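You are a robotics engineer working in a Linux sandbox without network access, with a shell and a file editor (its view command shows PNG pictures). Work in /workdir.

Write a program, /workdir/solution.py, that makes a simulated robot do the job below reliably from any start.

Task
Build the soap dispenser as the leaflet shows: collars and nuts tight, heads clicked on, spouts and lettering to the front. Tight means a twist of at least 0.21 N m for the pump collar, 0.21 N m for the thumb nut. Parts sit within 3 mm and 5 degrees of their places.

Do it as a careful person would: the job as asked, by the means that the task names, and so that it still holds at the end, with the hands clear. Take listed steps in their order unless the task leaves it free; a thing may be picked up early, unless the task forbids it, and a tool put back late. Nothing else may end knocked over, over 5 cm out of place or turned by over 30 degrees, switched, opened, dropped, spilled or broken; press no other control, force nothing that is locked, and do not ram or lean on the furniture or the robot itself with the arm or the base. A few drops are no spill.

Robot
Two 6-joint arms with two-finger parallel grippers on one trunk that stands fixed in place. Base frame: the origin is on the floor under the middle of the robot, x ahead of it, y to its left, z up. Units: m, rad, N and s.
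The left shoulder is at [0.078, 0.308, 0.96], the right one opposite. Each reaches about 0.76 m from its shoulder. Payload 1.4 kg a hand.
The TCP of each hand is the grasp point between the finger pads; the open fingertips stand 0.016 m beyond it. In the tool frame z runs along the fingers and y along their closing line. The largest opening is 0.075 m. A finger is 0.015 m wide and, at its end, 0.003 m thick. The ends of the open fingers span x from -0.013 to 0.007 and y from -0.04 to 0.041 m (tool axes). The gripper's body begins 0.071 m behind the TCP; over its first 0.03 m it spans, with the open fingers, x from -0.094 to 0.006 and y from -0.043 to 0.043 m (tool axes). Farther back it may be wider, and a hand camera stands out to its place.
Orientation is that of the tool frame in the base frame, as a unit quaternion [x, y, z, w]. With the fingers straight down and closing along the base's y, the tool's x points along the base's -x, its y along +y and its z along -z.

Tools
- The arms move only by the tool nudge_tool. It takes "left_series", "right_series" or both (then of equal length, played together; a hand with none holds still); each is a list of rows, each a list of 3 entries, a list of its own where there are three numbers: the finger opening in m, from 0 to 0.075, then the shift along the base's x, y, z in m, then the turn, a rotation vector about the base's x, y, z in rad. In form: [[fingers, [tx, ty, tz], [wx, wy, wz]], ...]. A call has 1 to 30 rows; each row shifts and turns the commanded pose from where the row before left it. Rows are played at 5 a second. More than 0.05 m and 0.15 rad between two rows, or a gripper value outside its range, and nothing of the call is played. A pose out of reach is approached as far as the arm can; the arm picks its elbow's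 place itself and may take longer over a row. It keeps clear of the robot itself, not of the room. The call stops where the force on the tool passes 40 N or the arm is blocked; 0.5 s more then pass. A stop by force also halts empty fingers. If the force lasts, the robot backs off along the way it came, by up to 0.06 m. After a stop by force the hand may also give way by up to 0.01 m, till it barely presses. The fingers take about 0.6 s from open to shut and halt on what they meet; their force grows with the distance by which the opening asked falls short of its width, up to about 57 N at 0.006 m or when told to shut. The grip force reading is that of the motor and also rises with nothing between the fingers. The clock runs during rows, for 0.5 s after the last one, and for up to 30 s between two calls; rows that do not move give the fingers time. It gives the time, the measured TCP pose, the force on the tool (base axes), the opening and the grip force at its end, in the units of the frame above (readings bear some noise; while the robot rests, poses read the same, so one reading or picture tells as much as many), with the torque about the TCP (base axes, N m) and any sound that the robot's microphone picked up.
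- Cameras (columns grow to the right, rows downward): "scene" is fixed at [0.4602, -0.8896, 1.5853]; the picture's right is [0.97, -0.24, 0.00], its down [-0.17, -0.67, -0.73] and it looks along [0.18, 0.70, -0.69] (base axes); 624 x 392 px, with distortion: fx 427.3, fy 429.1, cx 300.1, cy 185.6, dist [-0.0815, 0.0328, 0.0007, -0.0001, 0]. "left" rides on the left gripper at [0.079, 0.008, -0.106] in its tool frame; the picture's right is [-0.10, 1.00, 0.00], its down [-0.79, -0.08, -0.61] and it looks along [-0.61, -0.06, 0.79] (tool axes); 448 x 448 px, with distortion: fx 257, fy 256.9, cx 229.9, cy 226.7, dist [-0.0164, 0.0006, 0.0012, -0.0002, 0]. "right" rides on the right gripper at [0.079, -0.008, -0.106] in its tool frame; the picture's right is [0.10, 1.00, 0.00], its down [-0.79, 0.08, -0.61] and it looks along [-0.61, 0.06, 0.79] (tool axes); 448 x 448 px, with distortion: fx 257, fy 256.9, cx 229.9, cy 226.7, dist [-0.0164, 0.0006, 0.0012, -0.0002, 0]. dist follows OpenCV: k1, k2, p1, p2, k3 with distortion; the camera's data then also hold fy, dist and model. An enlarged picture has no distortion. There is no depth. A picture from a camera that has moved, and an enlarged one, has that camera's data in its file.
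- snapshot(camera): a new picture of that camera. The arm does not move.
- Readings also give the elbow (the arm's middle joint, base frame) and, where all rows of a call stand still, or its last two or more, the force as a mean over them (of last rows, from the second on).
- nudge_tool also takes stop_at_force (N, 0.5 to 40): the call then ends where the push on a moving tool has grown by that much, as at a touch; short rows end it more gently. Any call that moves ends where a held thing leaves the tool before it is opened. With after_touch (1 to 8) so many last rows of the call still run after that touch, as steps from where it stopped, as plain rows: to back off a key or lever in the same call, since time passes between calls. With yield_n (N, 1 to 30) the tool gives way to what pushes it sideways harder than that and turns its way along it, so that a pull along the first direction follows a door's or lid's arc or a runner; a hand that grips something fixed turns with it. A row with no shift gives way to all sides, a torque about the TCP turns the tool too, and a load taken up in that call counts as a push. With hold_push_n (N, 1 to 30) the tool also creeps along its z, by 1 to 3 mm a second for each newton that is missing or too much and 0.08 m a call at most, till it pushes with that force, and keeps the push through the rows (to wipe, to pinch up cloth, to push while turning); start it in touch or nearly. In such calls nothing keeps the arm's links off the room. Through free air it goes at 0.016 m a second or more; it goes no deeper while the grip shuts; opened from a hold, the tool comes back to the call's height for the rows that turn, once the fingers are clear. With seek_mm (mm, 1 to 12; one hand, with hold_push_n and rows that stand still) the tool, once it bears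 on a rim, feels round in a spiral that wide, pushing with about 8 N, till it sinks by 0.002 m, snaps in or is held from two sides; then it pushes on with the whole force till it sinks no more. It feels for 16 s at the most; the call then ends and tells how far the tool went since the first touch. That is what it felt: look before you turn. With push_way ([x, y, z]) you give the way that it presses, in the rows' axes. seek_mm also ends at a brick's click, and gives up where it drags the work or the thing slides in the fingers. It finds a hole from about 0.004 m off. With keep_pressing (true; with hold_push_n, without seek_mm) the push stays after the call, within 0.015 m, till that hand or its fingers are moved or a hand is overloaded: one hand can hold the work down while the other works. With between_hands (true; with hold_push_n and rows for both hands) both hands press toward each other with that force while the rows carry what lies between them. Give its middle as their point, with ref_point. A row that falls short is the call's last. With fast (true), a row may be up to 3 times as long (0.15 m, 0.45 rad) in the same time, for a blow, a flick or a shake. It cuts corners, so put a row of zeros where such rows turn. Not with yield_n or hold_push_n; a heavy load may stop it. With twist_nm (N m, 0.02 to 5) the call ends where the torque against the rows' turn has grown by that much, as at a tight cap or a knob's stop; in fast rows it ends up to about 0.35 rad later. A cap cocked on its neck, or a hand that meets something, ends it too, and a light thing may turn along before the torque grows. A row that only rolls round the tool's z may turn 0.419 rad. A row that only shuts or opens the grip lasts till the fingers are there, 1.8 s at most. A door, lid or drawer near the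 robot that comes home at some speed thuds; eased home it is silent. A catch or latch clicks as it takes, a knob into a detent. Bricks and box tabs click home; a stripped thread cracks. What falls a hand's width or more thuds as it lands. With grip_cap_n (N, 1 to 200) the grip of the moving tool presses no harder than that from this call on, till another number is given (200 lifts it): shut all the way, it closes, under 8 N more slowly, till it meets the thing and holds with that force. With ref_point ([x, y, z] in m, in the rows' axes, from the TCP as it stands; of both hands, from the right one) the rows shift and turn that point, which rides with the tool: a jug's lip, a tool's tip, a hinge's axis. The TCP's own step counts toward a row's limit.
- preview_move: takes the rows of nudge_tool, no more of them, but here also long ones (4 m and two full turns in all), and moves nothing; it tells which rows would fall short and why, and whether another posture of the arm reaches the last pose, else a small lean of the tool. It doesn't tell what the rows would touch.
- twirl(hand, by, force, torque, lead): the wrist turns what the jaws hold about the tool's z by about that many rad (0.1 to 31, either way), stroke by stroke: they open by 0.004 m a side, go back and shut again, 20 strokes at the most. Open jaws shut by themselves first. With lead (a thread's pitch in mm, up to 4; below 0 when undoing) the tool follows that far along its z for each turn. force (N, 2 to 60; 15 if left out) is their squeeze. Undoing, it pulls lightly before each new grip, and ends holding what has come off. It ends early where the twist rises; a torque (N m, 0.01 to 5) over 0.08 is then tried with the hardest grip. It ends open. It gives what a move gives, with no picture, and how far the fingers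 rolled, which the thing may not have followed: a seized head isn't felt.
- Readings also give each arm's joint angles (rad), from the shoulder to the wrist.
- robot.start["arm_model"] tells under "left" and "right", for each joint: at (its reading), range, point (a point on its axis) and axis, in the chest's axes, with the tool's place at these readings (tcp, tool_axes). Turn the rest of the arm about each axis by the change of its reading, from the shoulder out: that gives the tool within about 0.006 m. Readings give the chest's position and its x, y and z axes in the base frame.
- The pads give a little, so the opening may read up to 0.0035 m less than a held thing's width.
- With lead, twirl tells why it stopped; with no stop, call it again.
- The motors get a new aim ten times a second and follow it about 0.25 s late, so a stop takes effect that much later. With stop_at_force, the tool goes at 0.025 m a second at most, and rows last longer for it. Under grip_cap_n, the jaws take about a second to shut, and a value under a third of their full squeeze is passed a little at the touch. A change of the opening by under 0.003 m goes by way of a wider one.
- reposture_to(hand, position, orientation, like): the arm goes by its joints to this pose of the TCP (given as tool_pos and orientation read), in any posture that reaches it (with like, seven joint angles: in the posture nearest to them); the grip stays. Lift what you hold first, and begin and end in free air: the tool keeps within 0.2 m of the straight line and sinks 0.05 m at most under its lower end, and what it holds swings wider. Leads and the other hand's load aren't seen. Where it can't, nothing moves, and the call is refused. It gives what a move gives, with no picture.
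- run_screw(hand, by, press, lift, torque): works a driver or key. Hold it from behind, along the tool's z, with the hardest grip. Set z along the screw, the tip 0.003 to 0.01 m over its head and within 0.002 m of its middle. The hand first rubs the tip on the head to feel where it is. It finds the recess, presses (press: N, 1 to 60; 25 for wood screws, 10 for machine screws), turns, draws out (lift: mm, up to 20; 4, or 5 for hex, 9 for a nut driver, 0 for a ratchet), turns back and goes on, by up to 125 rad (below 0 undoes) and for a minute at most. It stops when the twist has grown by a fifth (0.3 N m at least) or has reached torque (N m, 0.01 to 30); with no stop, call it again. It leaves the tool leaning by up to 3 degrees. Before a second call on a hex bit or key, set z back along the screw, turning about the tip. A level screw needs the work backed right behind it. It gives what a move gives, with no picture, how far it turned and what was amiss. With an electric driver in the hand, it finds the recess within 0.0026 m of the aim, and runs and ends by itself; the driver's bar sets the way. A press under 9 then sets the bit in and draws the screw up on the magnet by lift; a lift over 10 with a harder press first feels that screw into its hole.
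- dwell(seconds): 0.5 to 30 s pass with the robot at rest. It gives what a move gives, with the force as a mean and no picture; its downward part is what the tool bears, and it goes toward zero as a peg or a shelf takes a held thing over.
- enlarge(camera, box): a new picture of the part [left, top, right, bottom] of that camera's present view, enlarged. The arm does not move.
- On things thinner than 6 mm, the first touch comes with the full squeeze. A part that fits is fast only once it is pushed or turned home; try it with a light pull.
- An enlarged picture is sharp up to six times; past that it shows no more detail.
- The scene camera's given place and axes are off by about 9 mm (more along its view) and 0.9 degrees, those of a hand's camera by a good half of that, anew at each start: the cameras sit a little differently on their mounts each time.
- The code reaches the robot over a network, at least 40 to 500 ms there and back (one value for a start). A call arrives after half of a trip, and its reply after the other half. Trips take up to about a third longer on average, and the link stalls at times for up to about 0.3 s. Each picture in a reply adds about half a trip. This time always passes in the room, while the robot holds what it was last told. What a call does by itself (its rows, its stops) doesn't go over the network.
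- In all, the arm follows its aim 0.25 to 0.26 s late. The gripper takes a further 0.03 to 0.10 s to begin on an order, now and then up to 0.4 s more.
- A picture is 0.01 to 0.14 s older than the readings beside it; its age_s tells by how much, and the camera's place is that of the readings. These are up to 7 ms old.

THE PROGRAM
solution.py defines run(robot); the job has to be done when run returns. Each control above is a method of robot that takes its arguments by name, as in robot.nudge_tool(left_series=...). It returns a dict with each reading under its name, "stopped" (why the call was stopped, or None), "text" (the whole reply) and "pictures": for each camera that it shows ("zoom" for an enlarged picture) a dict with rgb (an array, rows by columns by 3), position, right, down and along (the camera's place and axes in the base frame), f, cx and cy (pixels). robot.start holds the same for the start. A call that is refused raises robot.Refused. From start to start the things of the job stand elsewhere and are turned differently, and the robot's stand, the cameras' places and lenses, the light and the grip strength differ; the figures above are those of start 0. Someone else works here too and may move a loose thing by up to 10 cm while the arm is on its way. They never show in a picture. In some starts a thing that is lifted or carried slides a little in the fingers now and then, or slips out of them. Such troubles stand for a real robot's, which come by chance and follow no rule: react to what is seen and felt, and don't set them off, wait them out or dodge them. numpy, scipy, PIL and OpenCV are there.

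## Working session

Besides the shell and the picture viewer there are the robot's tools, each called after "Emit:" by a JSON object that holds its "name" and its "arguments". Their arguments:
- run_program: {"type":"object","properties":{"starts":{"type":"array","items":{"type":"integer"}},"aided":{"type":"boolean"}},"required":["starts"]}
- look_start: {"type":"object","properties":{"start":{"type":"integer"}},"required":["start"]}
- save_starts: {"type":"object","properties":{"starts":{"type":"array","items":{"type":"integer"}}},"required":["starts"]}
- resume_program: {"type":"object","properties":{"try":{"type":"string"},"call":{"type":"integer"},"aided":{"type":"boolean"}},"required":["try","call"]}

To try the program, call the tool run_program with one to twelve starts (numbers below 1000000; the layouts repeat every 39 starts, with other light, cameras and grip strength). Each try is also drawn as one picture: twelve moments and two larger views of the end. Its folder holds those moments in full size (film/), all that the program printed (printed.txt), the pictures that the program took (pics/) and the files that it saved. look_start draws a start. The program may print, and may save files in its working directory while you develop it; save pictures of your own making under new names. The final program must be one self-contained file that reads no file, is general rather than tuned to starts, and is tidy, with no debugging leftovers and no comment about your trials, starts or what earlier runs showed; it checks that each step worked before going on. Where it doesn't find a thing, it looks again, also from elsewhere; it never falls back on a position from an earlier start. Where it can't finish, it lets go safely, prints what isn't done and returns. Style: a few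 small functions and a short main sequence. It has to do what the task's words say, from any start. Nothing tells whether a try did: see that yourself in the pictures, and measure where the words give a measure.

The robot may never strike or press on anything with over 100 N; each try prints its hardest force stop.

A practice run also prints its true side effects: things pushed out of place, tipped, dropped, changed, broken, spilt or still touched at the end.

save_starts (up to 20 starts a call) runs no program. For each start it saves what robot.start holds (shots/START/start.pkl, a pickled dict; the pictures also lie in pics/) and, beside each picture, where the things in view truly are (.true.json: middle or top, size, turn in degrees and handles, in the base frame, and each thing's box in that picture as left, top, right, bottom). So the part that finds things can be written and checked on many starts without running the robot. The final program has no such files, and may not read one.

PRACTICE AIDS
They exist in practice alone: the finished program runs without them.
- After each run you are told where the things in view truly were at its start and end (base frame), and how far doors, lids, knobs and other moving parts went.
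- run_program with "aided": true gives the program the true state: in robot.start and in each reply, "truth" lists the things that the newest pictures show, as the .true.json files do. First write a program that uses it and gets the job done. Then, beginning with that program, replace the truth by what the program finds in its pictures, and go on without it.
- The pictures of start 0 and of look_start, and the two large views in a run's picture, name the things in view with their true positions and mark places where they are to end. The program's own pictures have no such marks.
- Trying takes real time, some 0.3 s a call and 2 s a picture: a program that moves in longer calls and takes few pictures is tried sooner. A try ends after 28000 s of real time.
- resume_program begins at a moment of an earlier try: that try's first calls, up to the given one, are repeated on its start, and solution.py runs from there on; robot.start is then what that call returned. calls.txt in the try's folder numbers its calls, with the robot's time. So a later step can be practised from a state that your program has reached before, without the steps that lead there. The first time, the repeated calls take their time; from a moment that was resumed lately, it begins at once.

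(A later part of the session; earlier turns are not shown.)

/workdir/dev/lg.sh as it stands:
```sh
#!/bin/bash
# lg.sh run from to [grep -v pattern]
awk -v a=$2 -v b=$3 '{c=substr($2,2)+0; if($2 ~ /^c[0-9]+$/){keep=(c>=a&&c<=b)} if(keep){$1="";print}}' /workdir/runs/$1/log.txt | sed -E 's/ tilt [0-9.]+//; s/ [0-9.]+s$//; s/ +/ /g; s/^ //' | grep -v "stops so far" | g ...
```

Emit:
{"name": "run_program", "arguments": {"starts": [39,40,42,43,44,47,51,52,54,55,56,58], "aided": true}}

```text
start 39: the program ran to its end; ended at 794 s after 478 calls; force stops 0; side effects: none; picture: runs/025_start39/film.png
truly, at the start (base frame, m): dispenser bracket middle [0.604, -0.101, 0.818], turned -94.0 degrees; shampoo plate middle [0.562, 0.242, 0.773], turned -94.0 degrees; shampoo refill middle [0.426, -0.025, 0.812], turned 60.0 degrees; pump insert middle [0.645, -0.323, 0.831], turned -90.0 degrees; conditioner plate middle [0.556, 0.152, 0.773], turned -94.0 degrees; conditioner refill middle [0.645, 0.27, 0.82], turned -176.0 degrees; pump insert middle [0.645, -0.385, 0.831], turned -90.0 degrees; body wash plate middle [0.568, 0.332, 0.773], turned -94.0 degrees; body wash refill middle [0.754, 0.148, 0.771], turned -128.0 degrees; pump insert middle [0.645, -0.447, 0.831], turned -90.0 degrees; lock bar middle [0.487, 0.247, 0.77], turned -94.0 degrees; pump collar middle [0.578, -0.315, 0.766], turned -90.0 degrees; pump head middle [0.507, -0.315, 0.768], turned -90.0 degrees; pump collar middle [0.578, -0.385, 0.766], turned -90.0 degrees; pump head middle [0.507, -0.385, 0.768], turned -90.0 degrees; pump collar middle [0.578, -0.455, 0.766], turned -90.0 degrees
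truly, at the end (base frame, m): dispenser bracket middle [0.453, -0.08, 0.818], turned -95.0 degrees; shampoo plate middle [0.431, -0.009, 0.78], turned -95.0 degrees; shampoo refill middle [0.442, 0.473, 0.812], turned 108.0 degrees; pump insert middle [0.645, -0.323, 0.831], turned -90.0 degrees; conditioner plate middle [0.425, -0.077, 0.78], turned -95.0 degrees; conditioner refill middle [0.645, 0.27, 0.82], turned -176.0 degrees; pump insert middle [0.645, -0.385, 0.831], turned -90.0 degrees; body wash plate middle [0.419, -0.144, 0.78], turned -96.0 degrees; body wash refill middle [0.754, 0.148, 0.771], turned -128.0 degrees; pump insert middle [0.645, -0.447, 0.831], turned -90.0 degrees; lock bar middle [0.487, 0.247, 0.77], turned -94.0 degrees; pump collar middle [0.578, -0.315, 0.766], turned -90.0 degrees; pump head middle [0.507, -0.315, 0.768], turned -90.0 degrees; pump collar middle [0.578, -0.385, 0.766], turned -90.0 degrees; pump head middle [0.507, -0.385, 0.768], turned -90.0 degrees; pump collar middle [0.578, -0.455, 0.766], turned -90.0 degrees
c422 orange refill: no grip brings the orange refill to its place
c430 orange refill: no grip brings the orange refill to its place
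c438 orange refill: no grip brings the orange refill to its place
c446 orange refill: no grip brings the orange refill to its place
c454 orange refill: no grip brings the orange refill to its place
c462 orange refill: no grip brings the orange refill to its place
c470 orange refill: no grip brings the orange refill to its place
Stopped, as no grip brings the orange refill to its place. Not done: orange refill, purple refill, green refill, insert 1, insert 2, insert 3, collar 1, collar 2, collar 3, lock bar, nut 1, nut 2, head 1, head 2, head 3
t 794 calls 478 real 1360

start 40: the program ran to its end; ended at 980 s after 548 calls; force stops 0; side effects: none; picture: runs/025_start40/film.png
truly, at the start (base frame, m): dispenser bracket middle [0.375, -0.098, 0.818], turned 75.0 degrees; shampoo plate middle [0.428, 0.225, 0.773], turned -90.0 degrees; shampoo refill middle [0.649, 0.242, 0.812], turned 115.0 degrees; pump insert middle [0.545, -0.323, 0.831], turned -90.0 degrees; conditioner plate middle [0.428, 0.135, 0.773], turned -90.0 degrees; conditioner refill middle [0.614, 0.143, 0.812], turned 11.0 degrees; pump insert middle [0.545, -0.385, 0.831], turned -90.0 degrees; body wash plate middle [0.428, 0.315, 0.773], turned -90.0 degrees; body wash refill middle [0.487, 0.007, 0.771], turned -38.0 degrees; pump insert middle [0.545, -0.447, 0.831], turned -90.0 degrees; lock bar middle [0.353, 0.225, 0.77], turned -90.0 degrees; pump collar middle [0.478, -0.315, 0.766], turned -90.0 degrees; pump head middle [0.407, -0.315, 0.768], turned -90.0 degrees; pump collar middle [0.478, -0.385, 0.766], turned -90.0 degrees; pump head middle [0.407, -0.385, 0.768], turned -90.0 degrees; pump collar middle [0.478, -0.455, 0.766], turned -90.0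 degrees
truly, at the end (base frame, m): dispenser bracket middle [0.357, -0.123, 0.818], turned -71.0 degrees; shampoo plate middle [0.307, -0.069, 0.78], turned -71.0 degrees; shampoo refill middle [0.522, 0.432, 0.812], turned 110.0 degrees; pump insert middle [0.545, -0.323, 0.831], turned -90.0 degrees; conditioner plate middle [0.33, -0.133, 0.78], turned -71.0 degrees; conditioner refill middle [0.363, -0.121, 0.817], turned -71.0 degrees; pump insert middle [0.545, -0.385, 0.831], turned -90.0 degrees; body wash plate middle [0.353, -0.197, 0.78], turned -71.0 degrees; body wash refill middle [0.385, -0.185, 0.817], turned 110.0 degrees; pump insert middle [0.545, -0.447, 0.831], turned -90.0 degrees; lock bar middle [0.353, 0.225, 0.77], turned -90.0 degrees; pump collar middle [0.478, -0.316, 0.766], turned -90.0 degrees; pump head middle [0.407, -0.316, 0.768], turned -90.0 degrees; pump collar middle [0.478, -0.386, 0.766], turned -90.0 degrees; pump head middle [0.407, -0.386, 0.768], turned -90.0 degrees; pump collar middle [0.478, -0.456, 0.766], turned -90.0 degrees
c94 make_room: the fingers do not get around the orange refill
c478 green refill: lost sight of the bracket
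c491 green refill: the left hand has no free way
c498 green refill: the left hand has no free way
c505 green refill: the left hand has no free way
c512 green refill: the left hand has no free way
c519 green refill: the left hand has no free way
c526 green refill: the left hand has no free way
Stopped, as the left hand has no free way. Not done: green refill, insert 1, insert 2, insert 3, collar 1, collar 2, collar 3, lock bar, nut 1, nut 2, head 1, head 2, head 3
t 980 calls 548 real 1638

start 42: the program ran to its end; ended at 3163 s after 1928 calls; force stops 0; side effects: none; picture: runs/025_start42/film.png
truly, at the start (base frame, m): dispenser bracket middle [0.511, -0.041, 0.818], turned -118.0 degrees; shampoo plate middle [0.484, 0.282, 0.773], turned -86.0 degrees; shampoo refill middle [0.599, 0.517, 0.771], turned 150.0 degrees; pump insert middle [0.595, -0.273, 0.831], turned -90.0 degrees; conditioner plate middle [0.49, 0.192, 0.773], turned -86.0 degrees; conditioner refill middle [0.68, 0.386, 0.774], turned -171.0 degrees; pump insert middle [0.595, -0.335, 0.831], turned -90.0 degrees; body wash plate middle [0.478, 0.372, 0.773], turned -86.0 degrees; body wash refill middle [0.536, 0.21, 0.82], turned 123.0 degrees; pump insert middle [0.595, -0.397, 0.831], turned -90.0 degrees; lock bar middle [0.41, 0.277, 0.77], turned -86.0 degrees; pump collar middle [0.528, -0.265, 0.766], turned -90.0 degrees; pump head middle [0.457, -0.265, 0.768], turned -90.0 degrees; pump collar middle [0.528, -0.335, 0.766], turned -90.0 degrees; pump head middle [0.457, -0.335, 0.768], turned -90.0 degrees; pump collar middle [0.528, -0.405, 0.766], turned -90.0 degrees
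truly, at the end (base frame, m): dispenser bracket middle [0.402, -0.012, 0.818], turned -93.0 degrees; shampoo plate middle [0.377, 0.057, 0.78], turned -93.0 degrees; shampoo refill middle [0.413, 0.056, 0.817], turned 87.0 degrees; pump insert middle [0.413, 0.057, 0.836], turned -56.0 degrees; conditioner plate middle [0.374, -0.01, 0.78], turned -93.0 degrees; conditioner refill middle [0.409, -0.012, 0.817], turned 86.0 degrees; pump insert middle [0.409, -0.012, 0.836], turned -50.0 degrees; body wash plate middle [0.371, -0.078, 0.78], turned -93.0 degrees; body wash refill middle [0.404, -0.08, 0.817], turned 86.0 degrees; pump insert middle [0.405, -0.08, 0.836], turned -47.0 degrees; lock bar middle [0.408, -0.012, 0.868], turned -93.0 degrees; pump collar middle [0.404, -0.08, 0.875], turned -80.0 degrees; pump head middle [0.392, -0.079, 0.907], turned -92.0 degrees; pump collar middle [0.409, -0.012, 0.875], turned -63.0 degrees; pump head middle [0.396, -0.011, 0.907], turned -93.0 degrees; pump collar middle [0.413, 0.056, 0.875], turned -57.0 degrees
c302 purple refill: the fingers do not get around the purple refill
c1020 collar 3: the collar 3 sticks 12 mm above its seat
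c1087 collar 3: the collar 3 sticks 12 mm above its seat
c1166 collar 3: the collar 3 sticks 11 mm above its seat
c1592 nut 2: lost sight of the nut 2
t 3163 calls 1928 real 4512

start 43: the program ran to its end; ended at 3266 s after 1767 calls; force stops 0; side effects: none; picture: runs/025_start43/film.png
truly, at the start (base frame, m): dispenser bracket middle [0.413, 0.017, 0.818], turned 80.0 degrees; shampoo plate middle [0.378, 0.325, 0.773], turned -90.0 degrees; shampoo refill middle [0.294, 0.134, 0.812], turned 28.0 degrees; pump insert middle [0.495, -0.223, 0.831], turned -90.0 degrees; conditioner plate middle [0.378, 0.235, 0.773], turned -90.0 degrees; conditioner refill middle [0.564, 0.261, 0.812], turned 61.0 degrees; pump insert middle [0.495, -0.285, 0.831], turned -90.0 degrees; body wash plate middle [0.378, 0.415, 0.773], turned -90.0 degrees; body wash refill middle [0.276, 0.528, 0.812], turned -97.0 degrees; pump insert middle [0.495, -0.347, 0.831], turned -90.0 degrees; lock bar middle [0.303, 0.325, 0.77], turned -90.0 degrees; pump collar middle [0.428, -0.215, 0.766], turned -90.0 degrees; pump head middle [0.357, -0.215, 0.768], turned -90.0 degrees; pump collar middle [0.428, -0.285, 0.766], turned -90.0 degrees; pump head middle [0.357, -0.285, 0.768], turned -90.0 degrees; pump collar middle [0.428, -0.355, 0.766], turned -90.0 degrees
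truly, at the end (base frame, m): dispenser bracket middle [0.394, 0.024, 0.818], turned -85.0 degrees; shampoo plate middle [0.36, 0.089, 0.78], turned -85.0 degrees; shampoo refill middle [0.395, 0.092, 0.817], turned 95.0 degrees; pump insert middle [0.4, 0.025, 0.836], turned -70.0 degrees; conditioner plate middle [0.366, 0.022, 0.78], turned -85.0 degrees; conditioner refill middle [0.4, 0.025, 0.817], turned 95.0 degrees; pump insert middle [0.395, 0.093, 0.836], turned -46.0 degrees; body wash plate middle [0.371, -0.046, 0.78], turned -85.0 degrees; body wash refill middle [0.405, -0.044, 0.817], turned 95.0 degrees; pump insert middle [0.406, -0.044, 0.836], turned -55.0 degrees; lock bar middle [0.4, 0.024, 0.868], turned 95.0 degrees; pump collar middle [0.405, -0.044, 0.875], turned -69.0 degrees; pump head middle [0.393, -0.045, 0.907], turned -85.0 degrees; pump collar middle [0.4, 0.025, 0.875], turned -50.0 degrees; pump head middle [0.386, 0.024, 0.907], turned -86.0 degrees; pump head middle [0.382, 0.092, 0.907], turned -85.0 degrees
c1052 nut 1: the fingers do not get around the nut 1
c1320 nut 1: the nut 1 does not go into its seat
t 3266 calls 1767 real 4323

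start 44: the program ran to its end; ended at 320 s after 143 calls; force stops 0; side effects: none; picture: runs/025_start44/film.png
truly, at the start (base frame, m): dispenser bracket middle [0.421, -0.101, 0.818], turned -163.0 degrees; shampoo plate middle [0.418, 0.308, 0.773], turned -90.0 degrees; shampoo refill middle [0.651, 0.15, 0.812], turned -28.0 degrees; pump insert middle [0.545, -0.273, 0.831], turned -90.0 degrees; conditioner plate middle [0.418, 0.218, 0.773], turned -90.0 degrees; conditioner refill middle [0.601, 0.246, 0.812], turned -35.0 degrees; pump insert middle [0.545, -0.335, 0.831], turned -90.0 degrees; body wash plate middle [0.418, 0.398, 0.773], turned -90.0 degrees; body wash refill middle [0.332, 0.065, 0.812], turned -120.0 degrees; pump insert middle [0.545, -0.397, 0.831], turned -90.0 degrees; lock bar middle [0.343, 0.308, 0.77], turned -90.0 degrees; pump collar middle [0.478, -0.265, 0.766], turned -90.0 degrees; pump head middle [0.407, -0.265, 0.768], turned -90.0 degrees; pump collar middle [0.478, -0.335, 0.766], turned -90.0 degrees; pump head middle [0.407, -0.335, 0.768], turned -90.0 degrees; pump collar middle [0.478, -0.405, 0.766], turned -90.0 degrees
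truly, at the end (base frame, m): dispenser bracket middle [0.421, -0.101, 0.818], turned -163.0 degrees; shampoo plate middle [0.418, 0.308, 0.773], turned -90.0 degrees; shampoo refill middle [0.651, 0.15, 0.812], turned -28.0 degrees; pump insert middle [0.545, -0.273, 0.831], turned -90.0 degrees; conditioner plate middle [0.418, 0.218, 0.773], turned -90.0 degrees; conditioner refill middle [0.601, 0.246, 0.812], turned -35.0 degrees; pump insert middle [0.545, -0.335, 0.831], turned -90.0 degrees; body wash plate middle [0.418, 0.398, 0.773], turned -90.0 degrees; body wash refill middle [0.332, 0.065, 0.812], turned -120.0 degrees; pump insert middle [0.545, -0.397, 0.831], turned -90.0 degrees; lock bar middle [0.343, 0.308, 0.77], turned -90.0 degrees; pump collar middle [0.478, -0.265, 0.766], turned -90.0 degrees; pump head middle [0.407, -0.265, 0.768], turned -90.0 degrees; pump collar middle [0.478, -0.335, 0.766], turned -90.0 degrees; pump head middle [0.407, -0.335, 0.768], turned -90.0 degrees; pump collar middle [0.478, -0.405, 0.766], turned -90.0 degrees
c86 make_room: no grip brings the green refill to its place
c95 make_room: no grip brings the green refill to its place
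c103 make_room: no grip brings the green refill to its place
c111 make_room: no grip brings the green refill to its place
c119 make_room: no grip brings the green refill to its place
c127 make_room: no grip brings the green refill to its place
c135 make_room: no grip brings the green refill to its place
Stopped, as no grip brings the green refill to its place. Not done: orange plate, purple plate, green plate, orange refill, purple refill, green refill, insert 1, insert 2, insert 3, collar 1, collar 2, collar 3, lock bar, nut 1, nut 2, head 1, head 2, head 3
t 320 calls 143 real 870

start 47: the program ran to its end; ended at 2884 s after 1446 calls; force stops 0; side effects: none; picture: runs/025_start47/film.png
truly, at the start (base frame, m): dispenser bracket middle [0.424, 0.036, 0.818], turned 29.0 degrees; shampoo plate middle [0.426, 0.382, 0.773], turned -91.0 degrees; shampoo refill middle [0.465, 0.181, 0.812], turned 150.0 degrees; pump insert middle [0.545, -0.173, 0.831], turned -90.0 degrees; conditioner plate middle [0.424, 0.292, 0.773], turned -91.0 degrees; conditioner refill middle [0.618, 0.427, 0.812], turned -1.0 degrees; pump insert middle [0.545, -0.235, 0.831], turned -90.0 degrees; body wash plate middle [0.427, 0.472, 0.773], turned -91.0 degrees; body wash refill middle [0.505, 0.463, 0.82], turned 74.0 degrees; pump insert middle [0.545, -0.297, 0.831], turned -90.0 degrees; lock bar middle [0.351, 0.383, 0.77], turned -91.0 degrees; pump collar middle [0.478, -0.165, 0.766], turned -90.0 degrees; pump head middle [0.407, -0.165, 0.768], turned -90.0 degrees; pump collar middle [0.478, -0.235, 0.766], turned -90.0 degrees; pump head middle [0.407, -0.235, 0.768], turned -90.0 degrees; pump collar middle [0.478, -0.305, 0.766],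 turned -90.0 degrees
truly, at the end (base frame, m): dispenser bracket middle [0.378, 0.042, 0.818], turned -84.0 degrees; shampoo plate middle [0.343, 0.107, 0.78], turned -84.0 degrees; shampoo refill middle [0.378, 0.11, 0.817], turned 96.0 degrees; pump insert middle [0.384, 0.043, 0.836], turned -58.0 degrees; conditioner plate middle [0.35, 0.039, 0.78], turned -84.0 degrees; conditioner refill middle [0.384, 0.043, 0.817], turned -85.0 degrees; body wash plate middle [0.357, -0.029, 0.78], turned -83.0 degrees; body wash refill middle [0.391, -0.025, 0.817], turned 95.0 degrees; pump insert middle [0.391, -0.025, 0.836], turned -56.0 degrees; lock bar middle [0.383, 0.042, 0.868], turned 96.0 degrees; pump collar middle [0.391, -0.025, 0.875], turned -58.0 degrees; pump head middle [0.377, -0.026, 0.907], turned -85.0 degrees; pump collar middle [0.384, 0.043, 0.875], turned -46.0 degrees; pump head middle [0.365, 0.11, 0.907], turned -85.0 degrees; pump collar middle [0.378, 0.11, 0.875], turned -53.0 degrees; pump head middle [0.371, 0.042, 0.907], turned -85.0 degrees
t 2884 calls 1446 real 3938

start 51: the program ran to its end; ended at 2509 s after 1435 calls; force stops 0; side effects: none; picture: runs/025_start51/film.png
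truly, at the start (base frame, m): dispenser bracket middle [0.444, -0.091, 0.818], turned -94.0 degrees; shampoo plate middle [0.378, 0.225, 0.773], turned -90.0 degrees; shampoo refill middle [0.588, 0.215, 0.774], turned -10.0 degrees; pump insert middle [0.495, -0.323, 0.831], turned -90.0 degrees; conditioner plate middle [0.378, 0.135, 0.773], turned -90.0 degrees; conditioner refill middle [0.587, 0.281, 0.771], turned -122.0 degrees; pump insert middle [0.495, -0.385, 0.831], turned -90.0 degrees; body wash plate middle [0.378, 0.315, 0.773], turned -90.0 degrees; body wash refill middle [0.279, -0.031, 0.812], turned 15.0 degrees; pump insert middle [0.495, -0.447, 0.831], turned -90.0 degrees; lock bar middle [0.303, 0.225, 0.77], turned -90.0 degrees; pump collar middle [0.428, -0.315, 0.766], turned -90.0 degrees; pump head middle [0.357, -0.315, 0.768], turned -90.0 degrees; pump collar middle [0.428, -0.385, 0.766], turned -90.0 degrees; pump head middle [0.357, -0.385, 0.768], turned -90.0 degrees; pump collar middle [0.428, -0.455, 0.766], turned -90.0 degrees
truly, at the end (base frame, m): dispenser bracket middle [0.412, -0.094, 0.818], turned -105.0 degrees; shampoo plate middle [0.403, -0.021, 0.78], turned -104.0 degrees; shampoo refill middle [0.436, -0.029, 0.817], turned 74.0 degrees; pump insert middle [0.436, -0.029, 0.836], turned -66.0 degrees; conditioner plate middle [0.385, -0.086, 0.78], turned -105.0 degrees; conditioner refill middle [0.418, -0.095, 0.817], turned -106.0 degrees; pump insert middle [0.418, -0.094, 0.836], turned -46.0 degrees; body wash plate middle [0.367, -0.152, 0.78], turned -105.0 degrees; body wash refill middle [0.4, -0.16, 0.817], turned 74.0 degrees; pump insert middle [0.4, -0.16, 0.836], turned -45.0 degrees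; lock bar middle [0.418, -0.094, 0.868], turned -105.0 degrees; pump collar middle [0.4, -0.16, 0.875], turned -67.0 degrees; pump head middle [0.387, -0.156, 0.907], turned -106.0 degrees; pump collar middle [0.418, -0.095, 0.875], turned -76.0 degrees; pump head middle [0.424, -0.025, 0.907], turned -107.0 degrees; pump collar middle [0.436, -0.029, 0.875], turned -73.0 degrees
c951 nut 1: the fingers do not get around the nut 1
t 2509 calls 1435 real 3595

start 52: the program ran to its end; ended at 1331 s after 900 calls; force stops 1, the hardest at 42 N; side effects: sd bottle1 is still touched; picture: runs/025_start52/film.png
truly, at the start (base frame, m): dispenser bracket middle [0.531, -0.07, 0.818], turned -30.0 degrees; shampoo plate middle [0.522, 0.299, 0.773], turned -91.0 degrees; shampoo refill middle [0.454, 0.091, 0.812], turned -28.0 degrees; pump insert middle [0.645, -0.273, 0.831], turned -90.0 degrees; conditioner plate middle [0.521, 0.209, 0.773], turned -91.0 degrees; conditioner refill middle [0.743, 0.203, 0.812], turned -4.0 degrees; pump insert middle [0.645, -0.335, 0.831], turned -90.0 degrees; body wash plate middle [0.524, 0.389, 0.773], turned -91.0 degrees; body wash refill middle [0.575, 0.353, 0.82], turned -81.0 degrees; pump insert middle [0.645, -0.397, 0.831], turned -90.0 degrees; lock bar middle [0.447, 0.3, 0.77], turned -91.0 degrees; pump collar middle [0.578, -0.265, 0.766], turned -90.0 degrees; pump head middle [0.507, -0.265, 0.768], turned -90.0 degrees; pump collar middle [0.578, -0.335, 0.766], turned -90.0 degrees; pump head middle [0.507, -0.335, 0.768], turned -90.0 degrees; pump collar middle [0.578, -0.405, 0.766], turned -90.0 degrees
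truly, at the end (base frame, m): dispenser bracket middle [0.468, -0.069, 0.818], turned -85.0 degrees; shampoo plate middle [0.433, -0.004, 0.78], turned -85.0 degrees; shampoo refill middle [0.443, 0.527, 0.812], turned 29.0 degrees; pump insert middle [0.645, -0.273, 0.831], turned -90.0 degrees; conditioner plate middle [0.439, -0.07, 0.78], turned -85.0 degrees; conditioner refill middle [0.301, 0.337, 1.002], turned -22.0 degrees; pump insert middle [0.645, -0.335, 0.831], turned -90.0 degrees; body wash plate middle [0.445, -0.14, 0.78], turned -85.0 degrees; body wash refill middle [0.479, -0.135, 0.817], turned -85.0 degrees; pump insert middle [0.645, -0.397, 0.831], turned -90.0 degrees; lock bar middle [0.447, 0.3, 0.77], turned -91.0 degrees; pump collar middle [0.578, -0.265, 0.766], turned -90.0 degrees; pump head middle [0.507, -0.265, 0.768], turned -90.0 degrees; pump collar middle [0.578, -0.335, 0.766], turned -90.0 degrees; pump head middle [0.507, -0.335, 0.768], turned -90.0 degrees; pump collar middle [0.578, -0.405, 0.766], turned -90.0 degrees
c323 purple refill: the fingers do not get around the purple refill
c724 purple refill: the purple refill does not go into its seat
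c826 purple refill: the left arm was stopped in row 10 (left hand): the force on the tool passed its limit at 
c843 purple refill: lost sight of the purple refill
c857 purple refill: lost sight of the purple refill
c870 purple refill: lost sight of the purple refill
c884 purple refill: lost sight of the purple refill
Stopped, as lost sight of the purple refill. Not done: purple refill, green refill, insert 1, insert 2, insert 3, collar 1, collar 2, collar 3, lock bar, nut 1, nut 2, head 1, head 2, head 3
t 1331 calls 898 real 2131

start 54: the program ran to its end; ended at 2311 s after 1445 calls; force stops 0; side effects: none; picture: runs/025_start54/film.png
truly, at the start (base frame, m): dispenser bracket middle [0.444, 0.054, 0.818], turned -75.0 degrees; shampoo plate middle [0.428, 0.375, 0.773], turned -90.0 degrees; shampoo refill middle [0.525, 0.498, 0.82], turned 164.0 degrees; pump insert middle [0.545, -0.173, 0.831], turned -90.0 degrees; conditioner plate middle [0.428, 0.285, 0.773], turned -90.0 degrees; conditioner refill middle [0.293, 0.463, 0.812], turned -89.0 degrees; pump insert middle [0.545, -0.235, 0.831], turned -90.0 degrees; body wash plate middle [0.428, 0.465, 0.773], turned -90.0 degrees; body wash refill middle [0.328, 0.126, 0.812], turned 179.0 degrees; pump insert middle [0.545, -0.297, 0.831], turned -90.0 degrees; lock bar middle [0.353, 0.375, 0.77], turned -90.0 degrees; pump collar middle [0.478, -0.165, 0.766], turned -90.0 degrees; pump head middle [0.407, -0.165, 0.768], turned -90.0 degrees; pump collar middle [0.478, -0.235, 0.766], turned -90.0 degrees; pump head middle [0.407, -0.235, 0.768], turned -90.0 degrees; pump collar middle [0.478, -0.305, 0.766], turned -90.0 degrees
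truly, at the end (base frame, m): dispenser bracket middle [0.405, 0.04, 0.818], turned -92.0 degrees; shampoo plate middle [0.38, 0.109, 0.78], turned -92.0 degrees; shampoo refill middle [0.414, 0.108, 0.817], turned 88.0 degrees; pump insert middle [0.414, 0.108, 0.836], turned -55.0 degrees; conditioner plate middle [0.377, 0.041, 0.78], turned -92.0 degrees; conditioner refill middle [0.411, 0.04, 0.817], turned 88.0 degrees; pump insert middle [0.412, 0.04, 0.836], turned -62.0 degrees; body wash plate middle [0.375, -0.027, 0.78], turned -92.0 degrees; body wash refill middle [0.409, -0.028, 0.817], turned 87.0 degrees; pump insert middle [0.409, -0.028, 0.836], turned -49.0 degrees; lock bar middle [0.41, 0.04, 0.868], turned 88.0 degrees; pump collar middle [0.411, 0.04, 0.875], turned -60.0 degrees; pump head middle [0.399, 0.04, 0.907], turned -93.0 degrees; pump collar middle [0.409, -0.028, 0.875], turned -59.0 degrees; pump head middle [0.396, -0.027, 0.907], turned -93.0 degrees; pump collar middle [0.414, 0.108, 0.875], turned -57.0 degrees
t 2311 calls 1445 real 3490

start 55: the program ran to its end; ended at 2458 s after 1554 calls; force stops 0; side effects: none; picture: runs/025_start55/film.png
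truly, at the start (base frame, m): dispenser bracket middle [0.446, -0.145, 0.818], turned -76.0 degrees; shampoo plate middle [0.517, 0.188, 0.773], turned -88.0 degrees; shampoo refill middle [0.726, 0.131, 0.812], turned 38.0 degrees; pump insert middle [0.645, -0.373, 0.831], turned -90.0 degrees; conditioner plate middle [0.52, 0.098, 0.773], turned -88.0 degrees; conditioner refill middle [0.571, 0.243, 0.82], turned -141.0 degrees; pump insert middle [0.645, -0.435, 0.831], turned -90.0 degrees; body wash plate middle [0.514, 0.278, 0.773], turned -88.0 degrees; body wash refill middle [0.718, 0.264, 0.812], turned -142.0 degrees; pump insert middle [0.645, -0.497, 0.831], turned -90.0 degrees; lock bar middle [0.442, 0.186, 0.77], turned -88.0 degrees; pump collar middle [0.578, -0.365, 0.766], turned -90.0 degrees; pump head middle [0.507, -0.365, 0.768], turned -90.0 degrees; pump collar middle [0.578, -0.435, 0.766], turned -90.0 degrees; pump head middle [0.507, -0.435, 0.768], turned -90.0 degrees; pump collar middle [0.578, -0.505, 0.766], turned -90.0 degrees
truly, at the end (base frame, m): dispenser bracket middle [0.447, -0.145, 0.818], turned -76.0 degrees; shampoo plate middle [0.403, -0.085, 0.78], turned -76.0 degrees; shampoo refill middle [0.437, -0.077, 0.817], turned 103.0 degrees; pump insert middle [0.469, -0.209, 0.836], turned -80.0 degrees; conditioner plate middle [0.42, -0.152, 0.78], turned -77.0 degrees; conditioner refill middle [0.452, -0.143, 0.817], turned 103.0 degrees; pump insert middle [0.453, -0.143, 0.836], turned -60.0 degrees; body wash plate middle [0.436, -0.217, 0.78], turned -76.0 degrees; body wash refill middle [0.469, -0.209, 0.817], turned 103.0 degrees; pump insert middle [0.437, -0.077, 0.836], turned -45.0 degrees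; lock bar middle [0.452, -0.143, 0.868], turned -76.0 degrees; pump collar middle [0.469, -0.209, 0.875], turned -92.0 degrees; pump head middle [0.424, -0.08, 0.907], turned -77.0 degrees; pump collar middle [0.452, -0.143, 0.875], turned -76.0 degrees; pump head middle [0.44, -0.146, 0.907], turned -77.0 degrees; pump collar middle [0.437, -0.077, 0.875], turned -78.0 degrees
c690 collar 2: the collar 2 sticks 12 mm above its seat
c748 collar 2: the collar 2 sticks 12 mm above its seat
c1012 nut 1: lost sight of the nut 1
t 2458 calls 1554 real 3619

start 56: the program ran to its end; ended at 358 s after 180 calls; force stops 0; side effects: none; picture: runs/025_start56/film.png
truly, at the start (base frame, m): dispenser bracket middle [0.372, -0.148, 0.818], turned -171.0 degrees; shampoo plate middle [0.378, 0.175, 0.773], turned -90.0 degrees; shampoo refill middle [0.516, 0.412, 0.771], turned -6.0 degrees; pump insert middle [0.495, -0.373, 0.831], turned -90.0 degrees; conditioner plate middle [0.378, 0.085, 0.773], turned -90.0 degrees; conditioner refill middle [0.435, -0.019, 0.812], turned -19.0 degrees; pump insert middle [0.495, -0.435, 0.831], turned -90.0 degrees; body wash plate middle [0.378, 0.265, 0.773], turned -90.0 degrees; body wash refill middle [0.302, -0.031, 0.812], turned 72.0 degrees; pump insert middle [0.495, -0.497, 0.831], turned -90.0 degrees; lock bar middle [0.303, 0.175, 0.77], turned -90.0 degrees; pump collar middle [0.428, -0.365, 0.766], turned -90.0 degrees; pump head middle [0.357, -0.365, 0.768], turned -90.0 degrees; pump collar middle [0.428, -0.435, 0.766], turned -90.0 degrees; pump head middle [0.357, -0.435, 0.768], turned -90.0 degrees; pump collar middle [0.428, -0.505, 0.766], turned -90.0 degrees
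truly, at the end (base frame, m): dispenser bracket middle [0.362, -0.201, 0.818], turned -151.0 degrees; shampoo plate middle [0.378, 0.175, 0.773], turned -90.0 degrees; shampoo refill middle [0.516, 0.412, 0.771], turned -6.0 degrees; pump insert middle [0.495, -0.373, 0.831], turned -90.0 degrees; conditioner plate middle [0.378, 0.085, 0.773], turned -90.0 degrees; conditioner refill middle [0.572, 0.269, 0.812], turned -10.0 degrees; pump insert middle [0.495, -0.435, 0.831], turned -90.0 degrees; body wash plate middle [0.378, 0.265, 0.773], turned -90.0 degrees; body wash refill middle [0.368, 0.403, 0.812], turned 110.0 degrees; pump insert middle [0.495, -0.497, 0.831], turned -90.0 degrees; lock bar middle [0.303, 0.175, 0.77], turned -90.0 degrees; pump collar middle [0.428, -0.365, 0.766], turned -90.0 degrees; pump head middle [0.357, -0.365, 0.768], turned -90.0 degrees; pump collar middle [0.428, -0.435, 0.766], turned -90.0 degrees; pump head middle [0.357, -0.435, 0.768], turned -90.0 degrees; pump collar middle [0.428, -0.505, 0.766], turned -90.0 degrees
c136 make_room: the left hand has no free way
c142 recover: the left hand has no free way
c148 recover: the left hand has no free way
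c154 recover: the left hand has no free way
c160 recover: the left hand has no free way
c166 recover: the left hand has no free way
c172 recover: the left hand has no free way
Stopped, as the left hand has no free way. Not done: orange plate, purple plate, green plate, orange refill, purple refill, green refill, insert 1, insert 2, insert 3, collar 1, collar 2, collar 3, lock bar, nut 1, nut 2, head 1, head 2, head 3
t 358 calls 180 real 869

start 58: the program ran to its end; ended at 851 s after 484 calls; force stops 0; side effects: none; picture: runs/025_start58/film.png
truly, at the start (base frame, m): dispenser bracket middle [0.478, -0.043, 0.818], turned 30.0 degrees; shampoo plate middle [0.509, 0.331, 0.773], turned -96.0 degrees; shampoo refill middle [0.557, 0.56, 0.771], turned -179.0 degrees; pump insert middle [0.595, -0.223, 0.831], turned -90.0 degrees; conditioner plate middle [0.499, 0.242, 0.773], turned -96.0 degrees; conditioner refill middle [0.685, 0.279, 0.812], turned 152.0 degrees; pump insert middle [0.595, -0.285, 0.831], turned -90.0 degrees; body wash plate middle [0.518, 0.421, 0.773], turned -96.0 degrees; body wash refill middle [0.715, 0.434, 0.774], turned -128.0 degrees; pump insert middle [0.595, -0.347, 0.831], turned -90.0 degrees; lock bar middle [0.434, 0.339, 0.77], turned -96.0 degrees; pump collar middle [0.528, -0.215, 0.766], turned -90.0 degrees; pump head middle [0.457, -0.215, 0.768], turned -90.0 degrees; pump collar middle [0.528, -0.285, 0.766], turned -90.0 degrees; pump head middle [0.457, -0.285, 0.768], turned -90.0 degrees; pump collar middle [0.528, -0.355, 0.766], turned -90.0 degrees
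truly, at the end (base frame, m): dispenser bracket middle [0.401, -0.014, 0.818], turned -80.0 degrees; shampoo plate middle [0.363, 0.048, 0.78], turned -80.0 degrees; shampoo refill middle [0.388, 0.572, 0.771], turned 51.0 degrees; pump insert middle [0.595, -0.223, 0.831], turned -90.0 degrees; conditioner plate middle [0.374, -0.019, 0.78], turned -80.0 degrees; conditioner refill middle [0.407, -0.013, 0.817], turned 99.0 degrees; pump insert middle [0.595, -0.285, 0.831], turned -90.0 degrees; body wash plate middle [0.385, -0.085, 0.78], turned -80.0 degrees; body wash refill middle [0.419, -0.081, 0.817], turned 99.0 degrees; pump insert middle [0.595, -0.347, 0.831], turned -90.0 degrees; lock bar middle [0.434, 0.339, 0.77], turned -96.0 degrees; pump collar middle [0.528, -0.215, 0.766], turned -90.0 degrees; pump head middle [0.457, -0.215, 0.768], turned -90.0 degrees; pump collar middle [0.528, -0.285, 0.766], turned -90.0 degrees; pump head middle [0.457, -0.285, 0.768], turned -90.0 degrees; pump collar middle [0.528, -0.355, 0.766], turned -90.0 degrees
c426 green refill: the left hand has no free way
c434 recover: the left arm was stopped in row 4 (left hand): the arm was blocked (forearm on something outside); the commanded pose is now the measured one
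c437 recover: the left arm was stopped in row 4 (left hand): the arm was blocked (forearm on something outside); the commanded pose is now the measured one
c462 green refill: the fingers do not get around the green refill
c466 recover: the left arm was stopped in row 5 (left hand): the arm was blocked (forearm on something outside); the commanded pose is now the measured one
c470 recover: the left arm was stopped in row 4 (left hand): the arm was blocked; the commanded pose is now the measured one
c473 recover: the left arm was stopped in row 6 (left hand): the arm was blocked; the commanded pose is now the measured one
Stopped, as the left arm was stopped in row 6 (left hand): the arm was blocked; the commanded pose is now the measured one. Not done: green refill, insert 1, insert 2, insert 3, collar 1, collar 2, collar 3, lock bar, nut 1, nut 2, head 1, head 2, head 3
t 850 calls 481 real 1497
```

```bash
cd /workdir; dev/lg.sh 025_start40 466 492 "settle|withdraw" 140; echo; dev/lg.sh 025_start56 118 143 "settle|withdraw" 140; echo; dev/lg.sh 025_start58 410 436 "settle|withdraw" 150; ls runs/025_start{40,56,58}/cp*
```

```text
c466 fit r bracket OK sc 0.25 tint 0.80 n 845 sur 9.3 moved (-17.22 4.84 0.35 | 0.06 -0.55 7.22) truth [ 7.3 -5.4 1.6]
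c468 fit r bracket OK sc 0.25 tint 0.92 n 389 sur 33.0 moved (-2.40 0.74 0.31 | 0.16 -0.35 0.53) truth [ 9.7 -3.8 -0.2]
c468 fit r green plate OK sc 0.38 tint 1.00 n 136 sur 7.8 moved (0.24 -0.05 -0.43 | -0.11 -0.42 -0.17) truth [ 8.6 -2.7 0.5]
c468 fit r purple plate OK sc 0.38 tint 1.00 n 136 sur 2.0 moved (-0.02 -0.12 -0.07 | 0.02 -0.18 -0.01) truth [ 8.6 -3.4 0.4]
c468 fit r purple refill OK sc 0.39 tint 0.97 n 164 sur 27.8 moved (0.64 0.78 0.26 | -0.54 -0.86 0.20) truth [ 9. -2.4 -0.2]
c468 fit r green refill OK sc 0.49 tint 0.89 n 37 sur 6.4 moved (3.40 1.21 3.62 | 0.10 -0.71 0.30) truth [ 7.6 -9.4 -0.7]
c469 fit l bracket OK sc 0.35 tint 1.00 n 649 sur 24.9 moved (-1.25 -5.29 3.68 | -0.72 -0.34 0.17) truth [ 7. -4.9 -1.7]
c469 fit l green plate OK sc 0.45 tint 1.00 n 186 sur 30.0 moved (-1.55 -0.42 0.69 | 0.11 -0.22 0.49) truth [ 6.4 -3.8 -0.9]
c469 fit l purple plate BAD none moved (0.00 0.00 0.00 | 0.00 0.00 0.00) truth [ 5.8 -4.2 -0.9]
c469 fit l purple refill OK sc 0.39 tint 1.00 n 92 sur 7.5 moved (-0.72 -0.29 -0.01 | 0.27 -0.06 -0.29) truth [ 5.8 -4.9 -1.5]
c469 fit l green refill OK sc 0.33 tint 0.72 n 147 sur 1.2 moved (0.12 0.07 -0.07 | 0.04 -0.04 -0.03) truth [ 7.5 -4.5 -1.3]
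c469 SEAT green refill True (27.7 64.5 28.3 | 10.5 -1.1 0.4) sd [0.4 0.3 0.3] true [366. 22. 847.] yaw 106
c475 trim 6 (-8.70 -72.17 -3.90 | -11.35 -2.23 -0.63) -> (6.68 -49.77 -2.46 | -8.40 -1.30 -0.18)
c476 fit l bracket BAD sc 0.06 tint 0.89 n 358 sur 0.9 moved (0.00 0.00 0.00 | 0.00 0.00 0.00) truth [15.2 15.1 0.8]
c476 fit l green plate BAD sc 0.11 tint 0.00 n 184 sur 8.3 moved (0.00 0.00 0.00 | 0.00 0.00 0.00) truth [22.5 20. -0.7]
c476 fit l purple plate BAD sc 0.09 tint 1.00 n 36 sur 0.2 moved (0.00 0.00 0.00 | 0.00 0.00 0.00) truth [15.7 18.5 -0.7]
c476 fit l purple refill BAD sc 0.04 tint 0.44 n 120 sur 2.2 moved (0.00 0.00 0.00 | 0.00 0.00 0.00) truth [14.8 14.1 0.5]
c476 fit l green refill OK sc 0.35 tint 0.42 n 238 sur 1.0 moved (0.10 0.01 -0.03 | 0.01 -0.05 -0.05) truth [ 8. -4.3 -1.3]
c476 SEAT green refill False (7.1 47.4 27.3 | 7.6 -1.1 0.1) sd [1.1 1.1 0.6] true [349. 3. 846.] yaw 105
c477 fit l bracket BAD sc 0.08 tint 0.81 n 356 sur 13.4 moved (0.00 0.00 0.00 | 0.00 0.00 0.00) truth [15.2 15.1 0.8]
c478 fit l bracket BAD sc 0.19 tint 0.43 n 484 sur 8.8 moved (0.00 0.00 0.00 | 0.00 0.00 0.00) truth [15.2 15.1 0.8]
c478 TROUBLE in enter lost sight of the bracket
c478 FAILED green refill : lost sight of the bracket
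c478 recover
c487 grip 49.7 -> 50.0 0N
c488 check_bracket
c491 fit r bracket OK sc 0.31 tint 0.85 n 891 sur 6.0 moved (-16.98 -17.49 0.61 | 0.15 1.23 4.60) truth [ 5.1 -5.5 1.4]
c491 plan green refill left w47 z90 yaw 1 pitch 16 slack 0.01 -> yaw 19 pitch 36 slack 0.54 final
c491 enter left
c491 TROUBLE in enter the left hand has no free way
c491 FAILED green refill : the left hand has no free way
c491 recover

c122 sink 20.0 2 False 8 moved (-0.84 -0.30 -3.98 | -0.22 0.65 -0.03) F [-4.9, -1.2, 5.4] T [0.1, 0.03, -0.01]
c122 let_go left
c124 grip 69.2 -> 69.2 0N
c126 fit l orange refill OK sc 0.60 tint 1.00 n 359 sur 0.7 moved (1.64 0.70 -0.08 | 0.70 0.34 -0.21) truth [-0.8 0.3 -0.1]
c126 DRAG [-124. 75. 100.]
c126 drag
c128 fit l bracket OK sc 0.50 tint 1.00 n 1105 sur 2.1 moved (0.78 -2.23 0.86 | -0.32 -0.24 -0.14) truth [-10.9 -0.2 0.3]
c130 fit l bracket OK sc 0.42 tint 0.99 n 810 sur 3.0 moved (1.05 -0.32 1.64 | -0.11 -0.21 -0.10) truth [-11.3 -0. 0.5]
c131 trim 1 (-0.20 1.31 -3.29 | 0.20 0.34 -0.20) -> (-0.94 0.59 0.15 | -0.06 0.17 -0.20)
c132 grip 0.0 -> 13.7 21N
c133 let_go left
c135 grip 38.0 -> 37.7 0N
c136 TROUBLE in drag the left hand has no free way
c136 FAILED make_room : the left hand has no free way
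c136 recover
c138 grip 49.7 -> 50.0 0N
c141 grip 75.0 -> 75.1 0N
c142 check_bracket
c142 TROUBLE in check_bracket the left hand has no free way
c142 FAILED recover : the left hand has no free way
c142 recover

c410 trim 2 (0.80 3.68 2.31 | 0.45 0.01 0.13) -> (-1.31 1.94 0.62 | -0.82 -0.14 0.05)
c411 grip 0.0 -> 47.3 50N
c413 fit l green refill OK sc 0.50 tint 0.93 n 307 sur 2.5 moved (-1.53 -1.68 -1.70 | -1.05 0.64 -0.24) truth [ 17.8 -13.3 -0.7]
c413 set_down left
c415 fit l green refill OK sc 0.49 tint 0.98 n 299 sur 0.6 moved (0.00 -0.03 -0.14 | -0.06 -0.03 0.09) truth [15.5 -4.3 -1. ]
c422 sink 20.0 2 False 6 moved (-1.10 -1.41 -4.51 | -0.31 0.50 -0.06) F [-3.6, -4.3, 6.0] T [0.22, 0.25, 0.01]
c422 let_go left
c424 grip 69.2 -> 68.9 0N
c426 fit l green refill OK sc 0.63 tint 1.00 n 218 sur 1.2 moved (0.08 -0.76 -1.03 | 0.18 1.07 -0.04) truth [13.9 -4.5 -1. ]
c426 plan green refill left w48 z88 yaw -40 pitch -19 slack 0.36 -> yaw 8 pitch 72 slack 0.49 final
c426 pick left green refill
c426 TROUBLE in pick the left hand has no free way
c426 FAILED green refill : the left hand has no free way
c426 recover
c428 grip 75.0 -> 75.2 0N
c433 > the left forearm leant on something, up to 16 N
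c434 STOPPED stopped in row 4 (left hand): the arm was blocked (forearm on something outside); the commanded pose is now the measured one
c434 > the left forearm leant on something, up to 51 N
c434 > hardest press of base, trunk or arm so far: 47 N
c434 > stopped in row 4 (left hand): the arm was blocked (forearm on something outside); the commanded pose is now the measured one
c434 FAILED recover : the left arm was stopped in row 4 (left hand): the arm was blocked (forearm on something outside); the commanded pose is now the
c434 recover
c435 > the left forearm leant on something, up to 6 N
c435 > hardest press of base, trunk or arm so far: 47 N
c436 > the left forearm leant on something, up to 6 N
c436 > hardest press of base, trunk or arm so far: 47 N
c436 grip 75.0 -> 75.2 0N
runs/025_start40/cp_0084.pkl
runs/025_start40/cp_0214.pkl
runs/025_start40/cp_0261.pkl
runs/025_start40/cp_0305.pkl
runs/025_start40/cp_0354.pkl
runs/025_start40/cp_0398.pkl
runs/025_start40/cp_0451.pkl
runs/025_start40/cp_0548.pkl
runs/025_start56/cp_0083.pkl
runs/025_start56/cp_0180.pkl
runs/025_start58/cp_0081.pkl
runs/025_start58/cp_0129.pkl
runs/025_start58/cp_0172.pkl
runs/025_start58/cp_0210.pkl
runs/025_start58/cp_0258.pkl
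runs/025_start58/cp_0340.pkl
runs/025_start58/cp_0404.pkl
runs/025_start58/cp_0481.pkl
```

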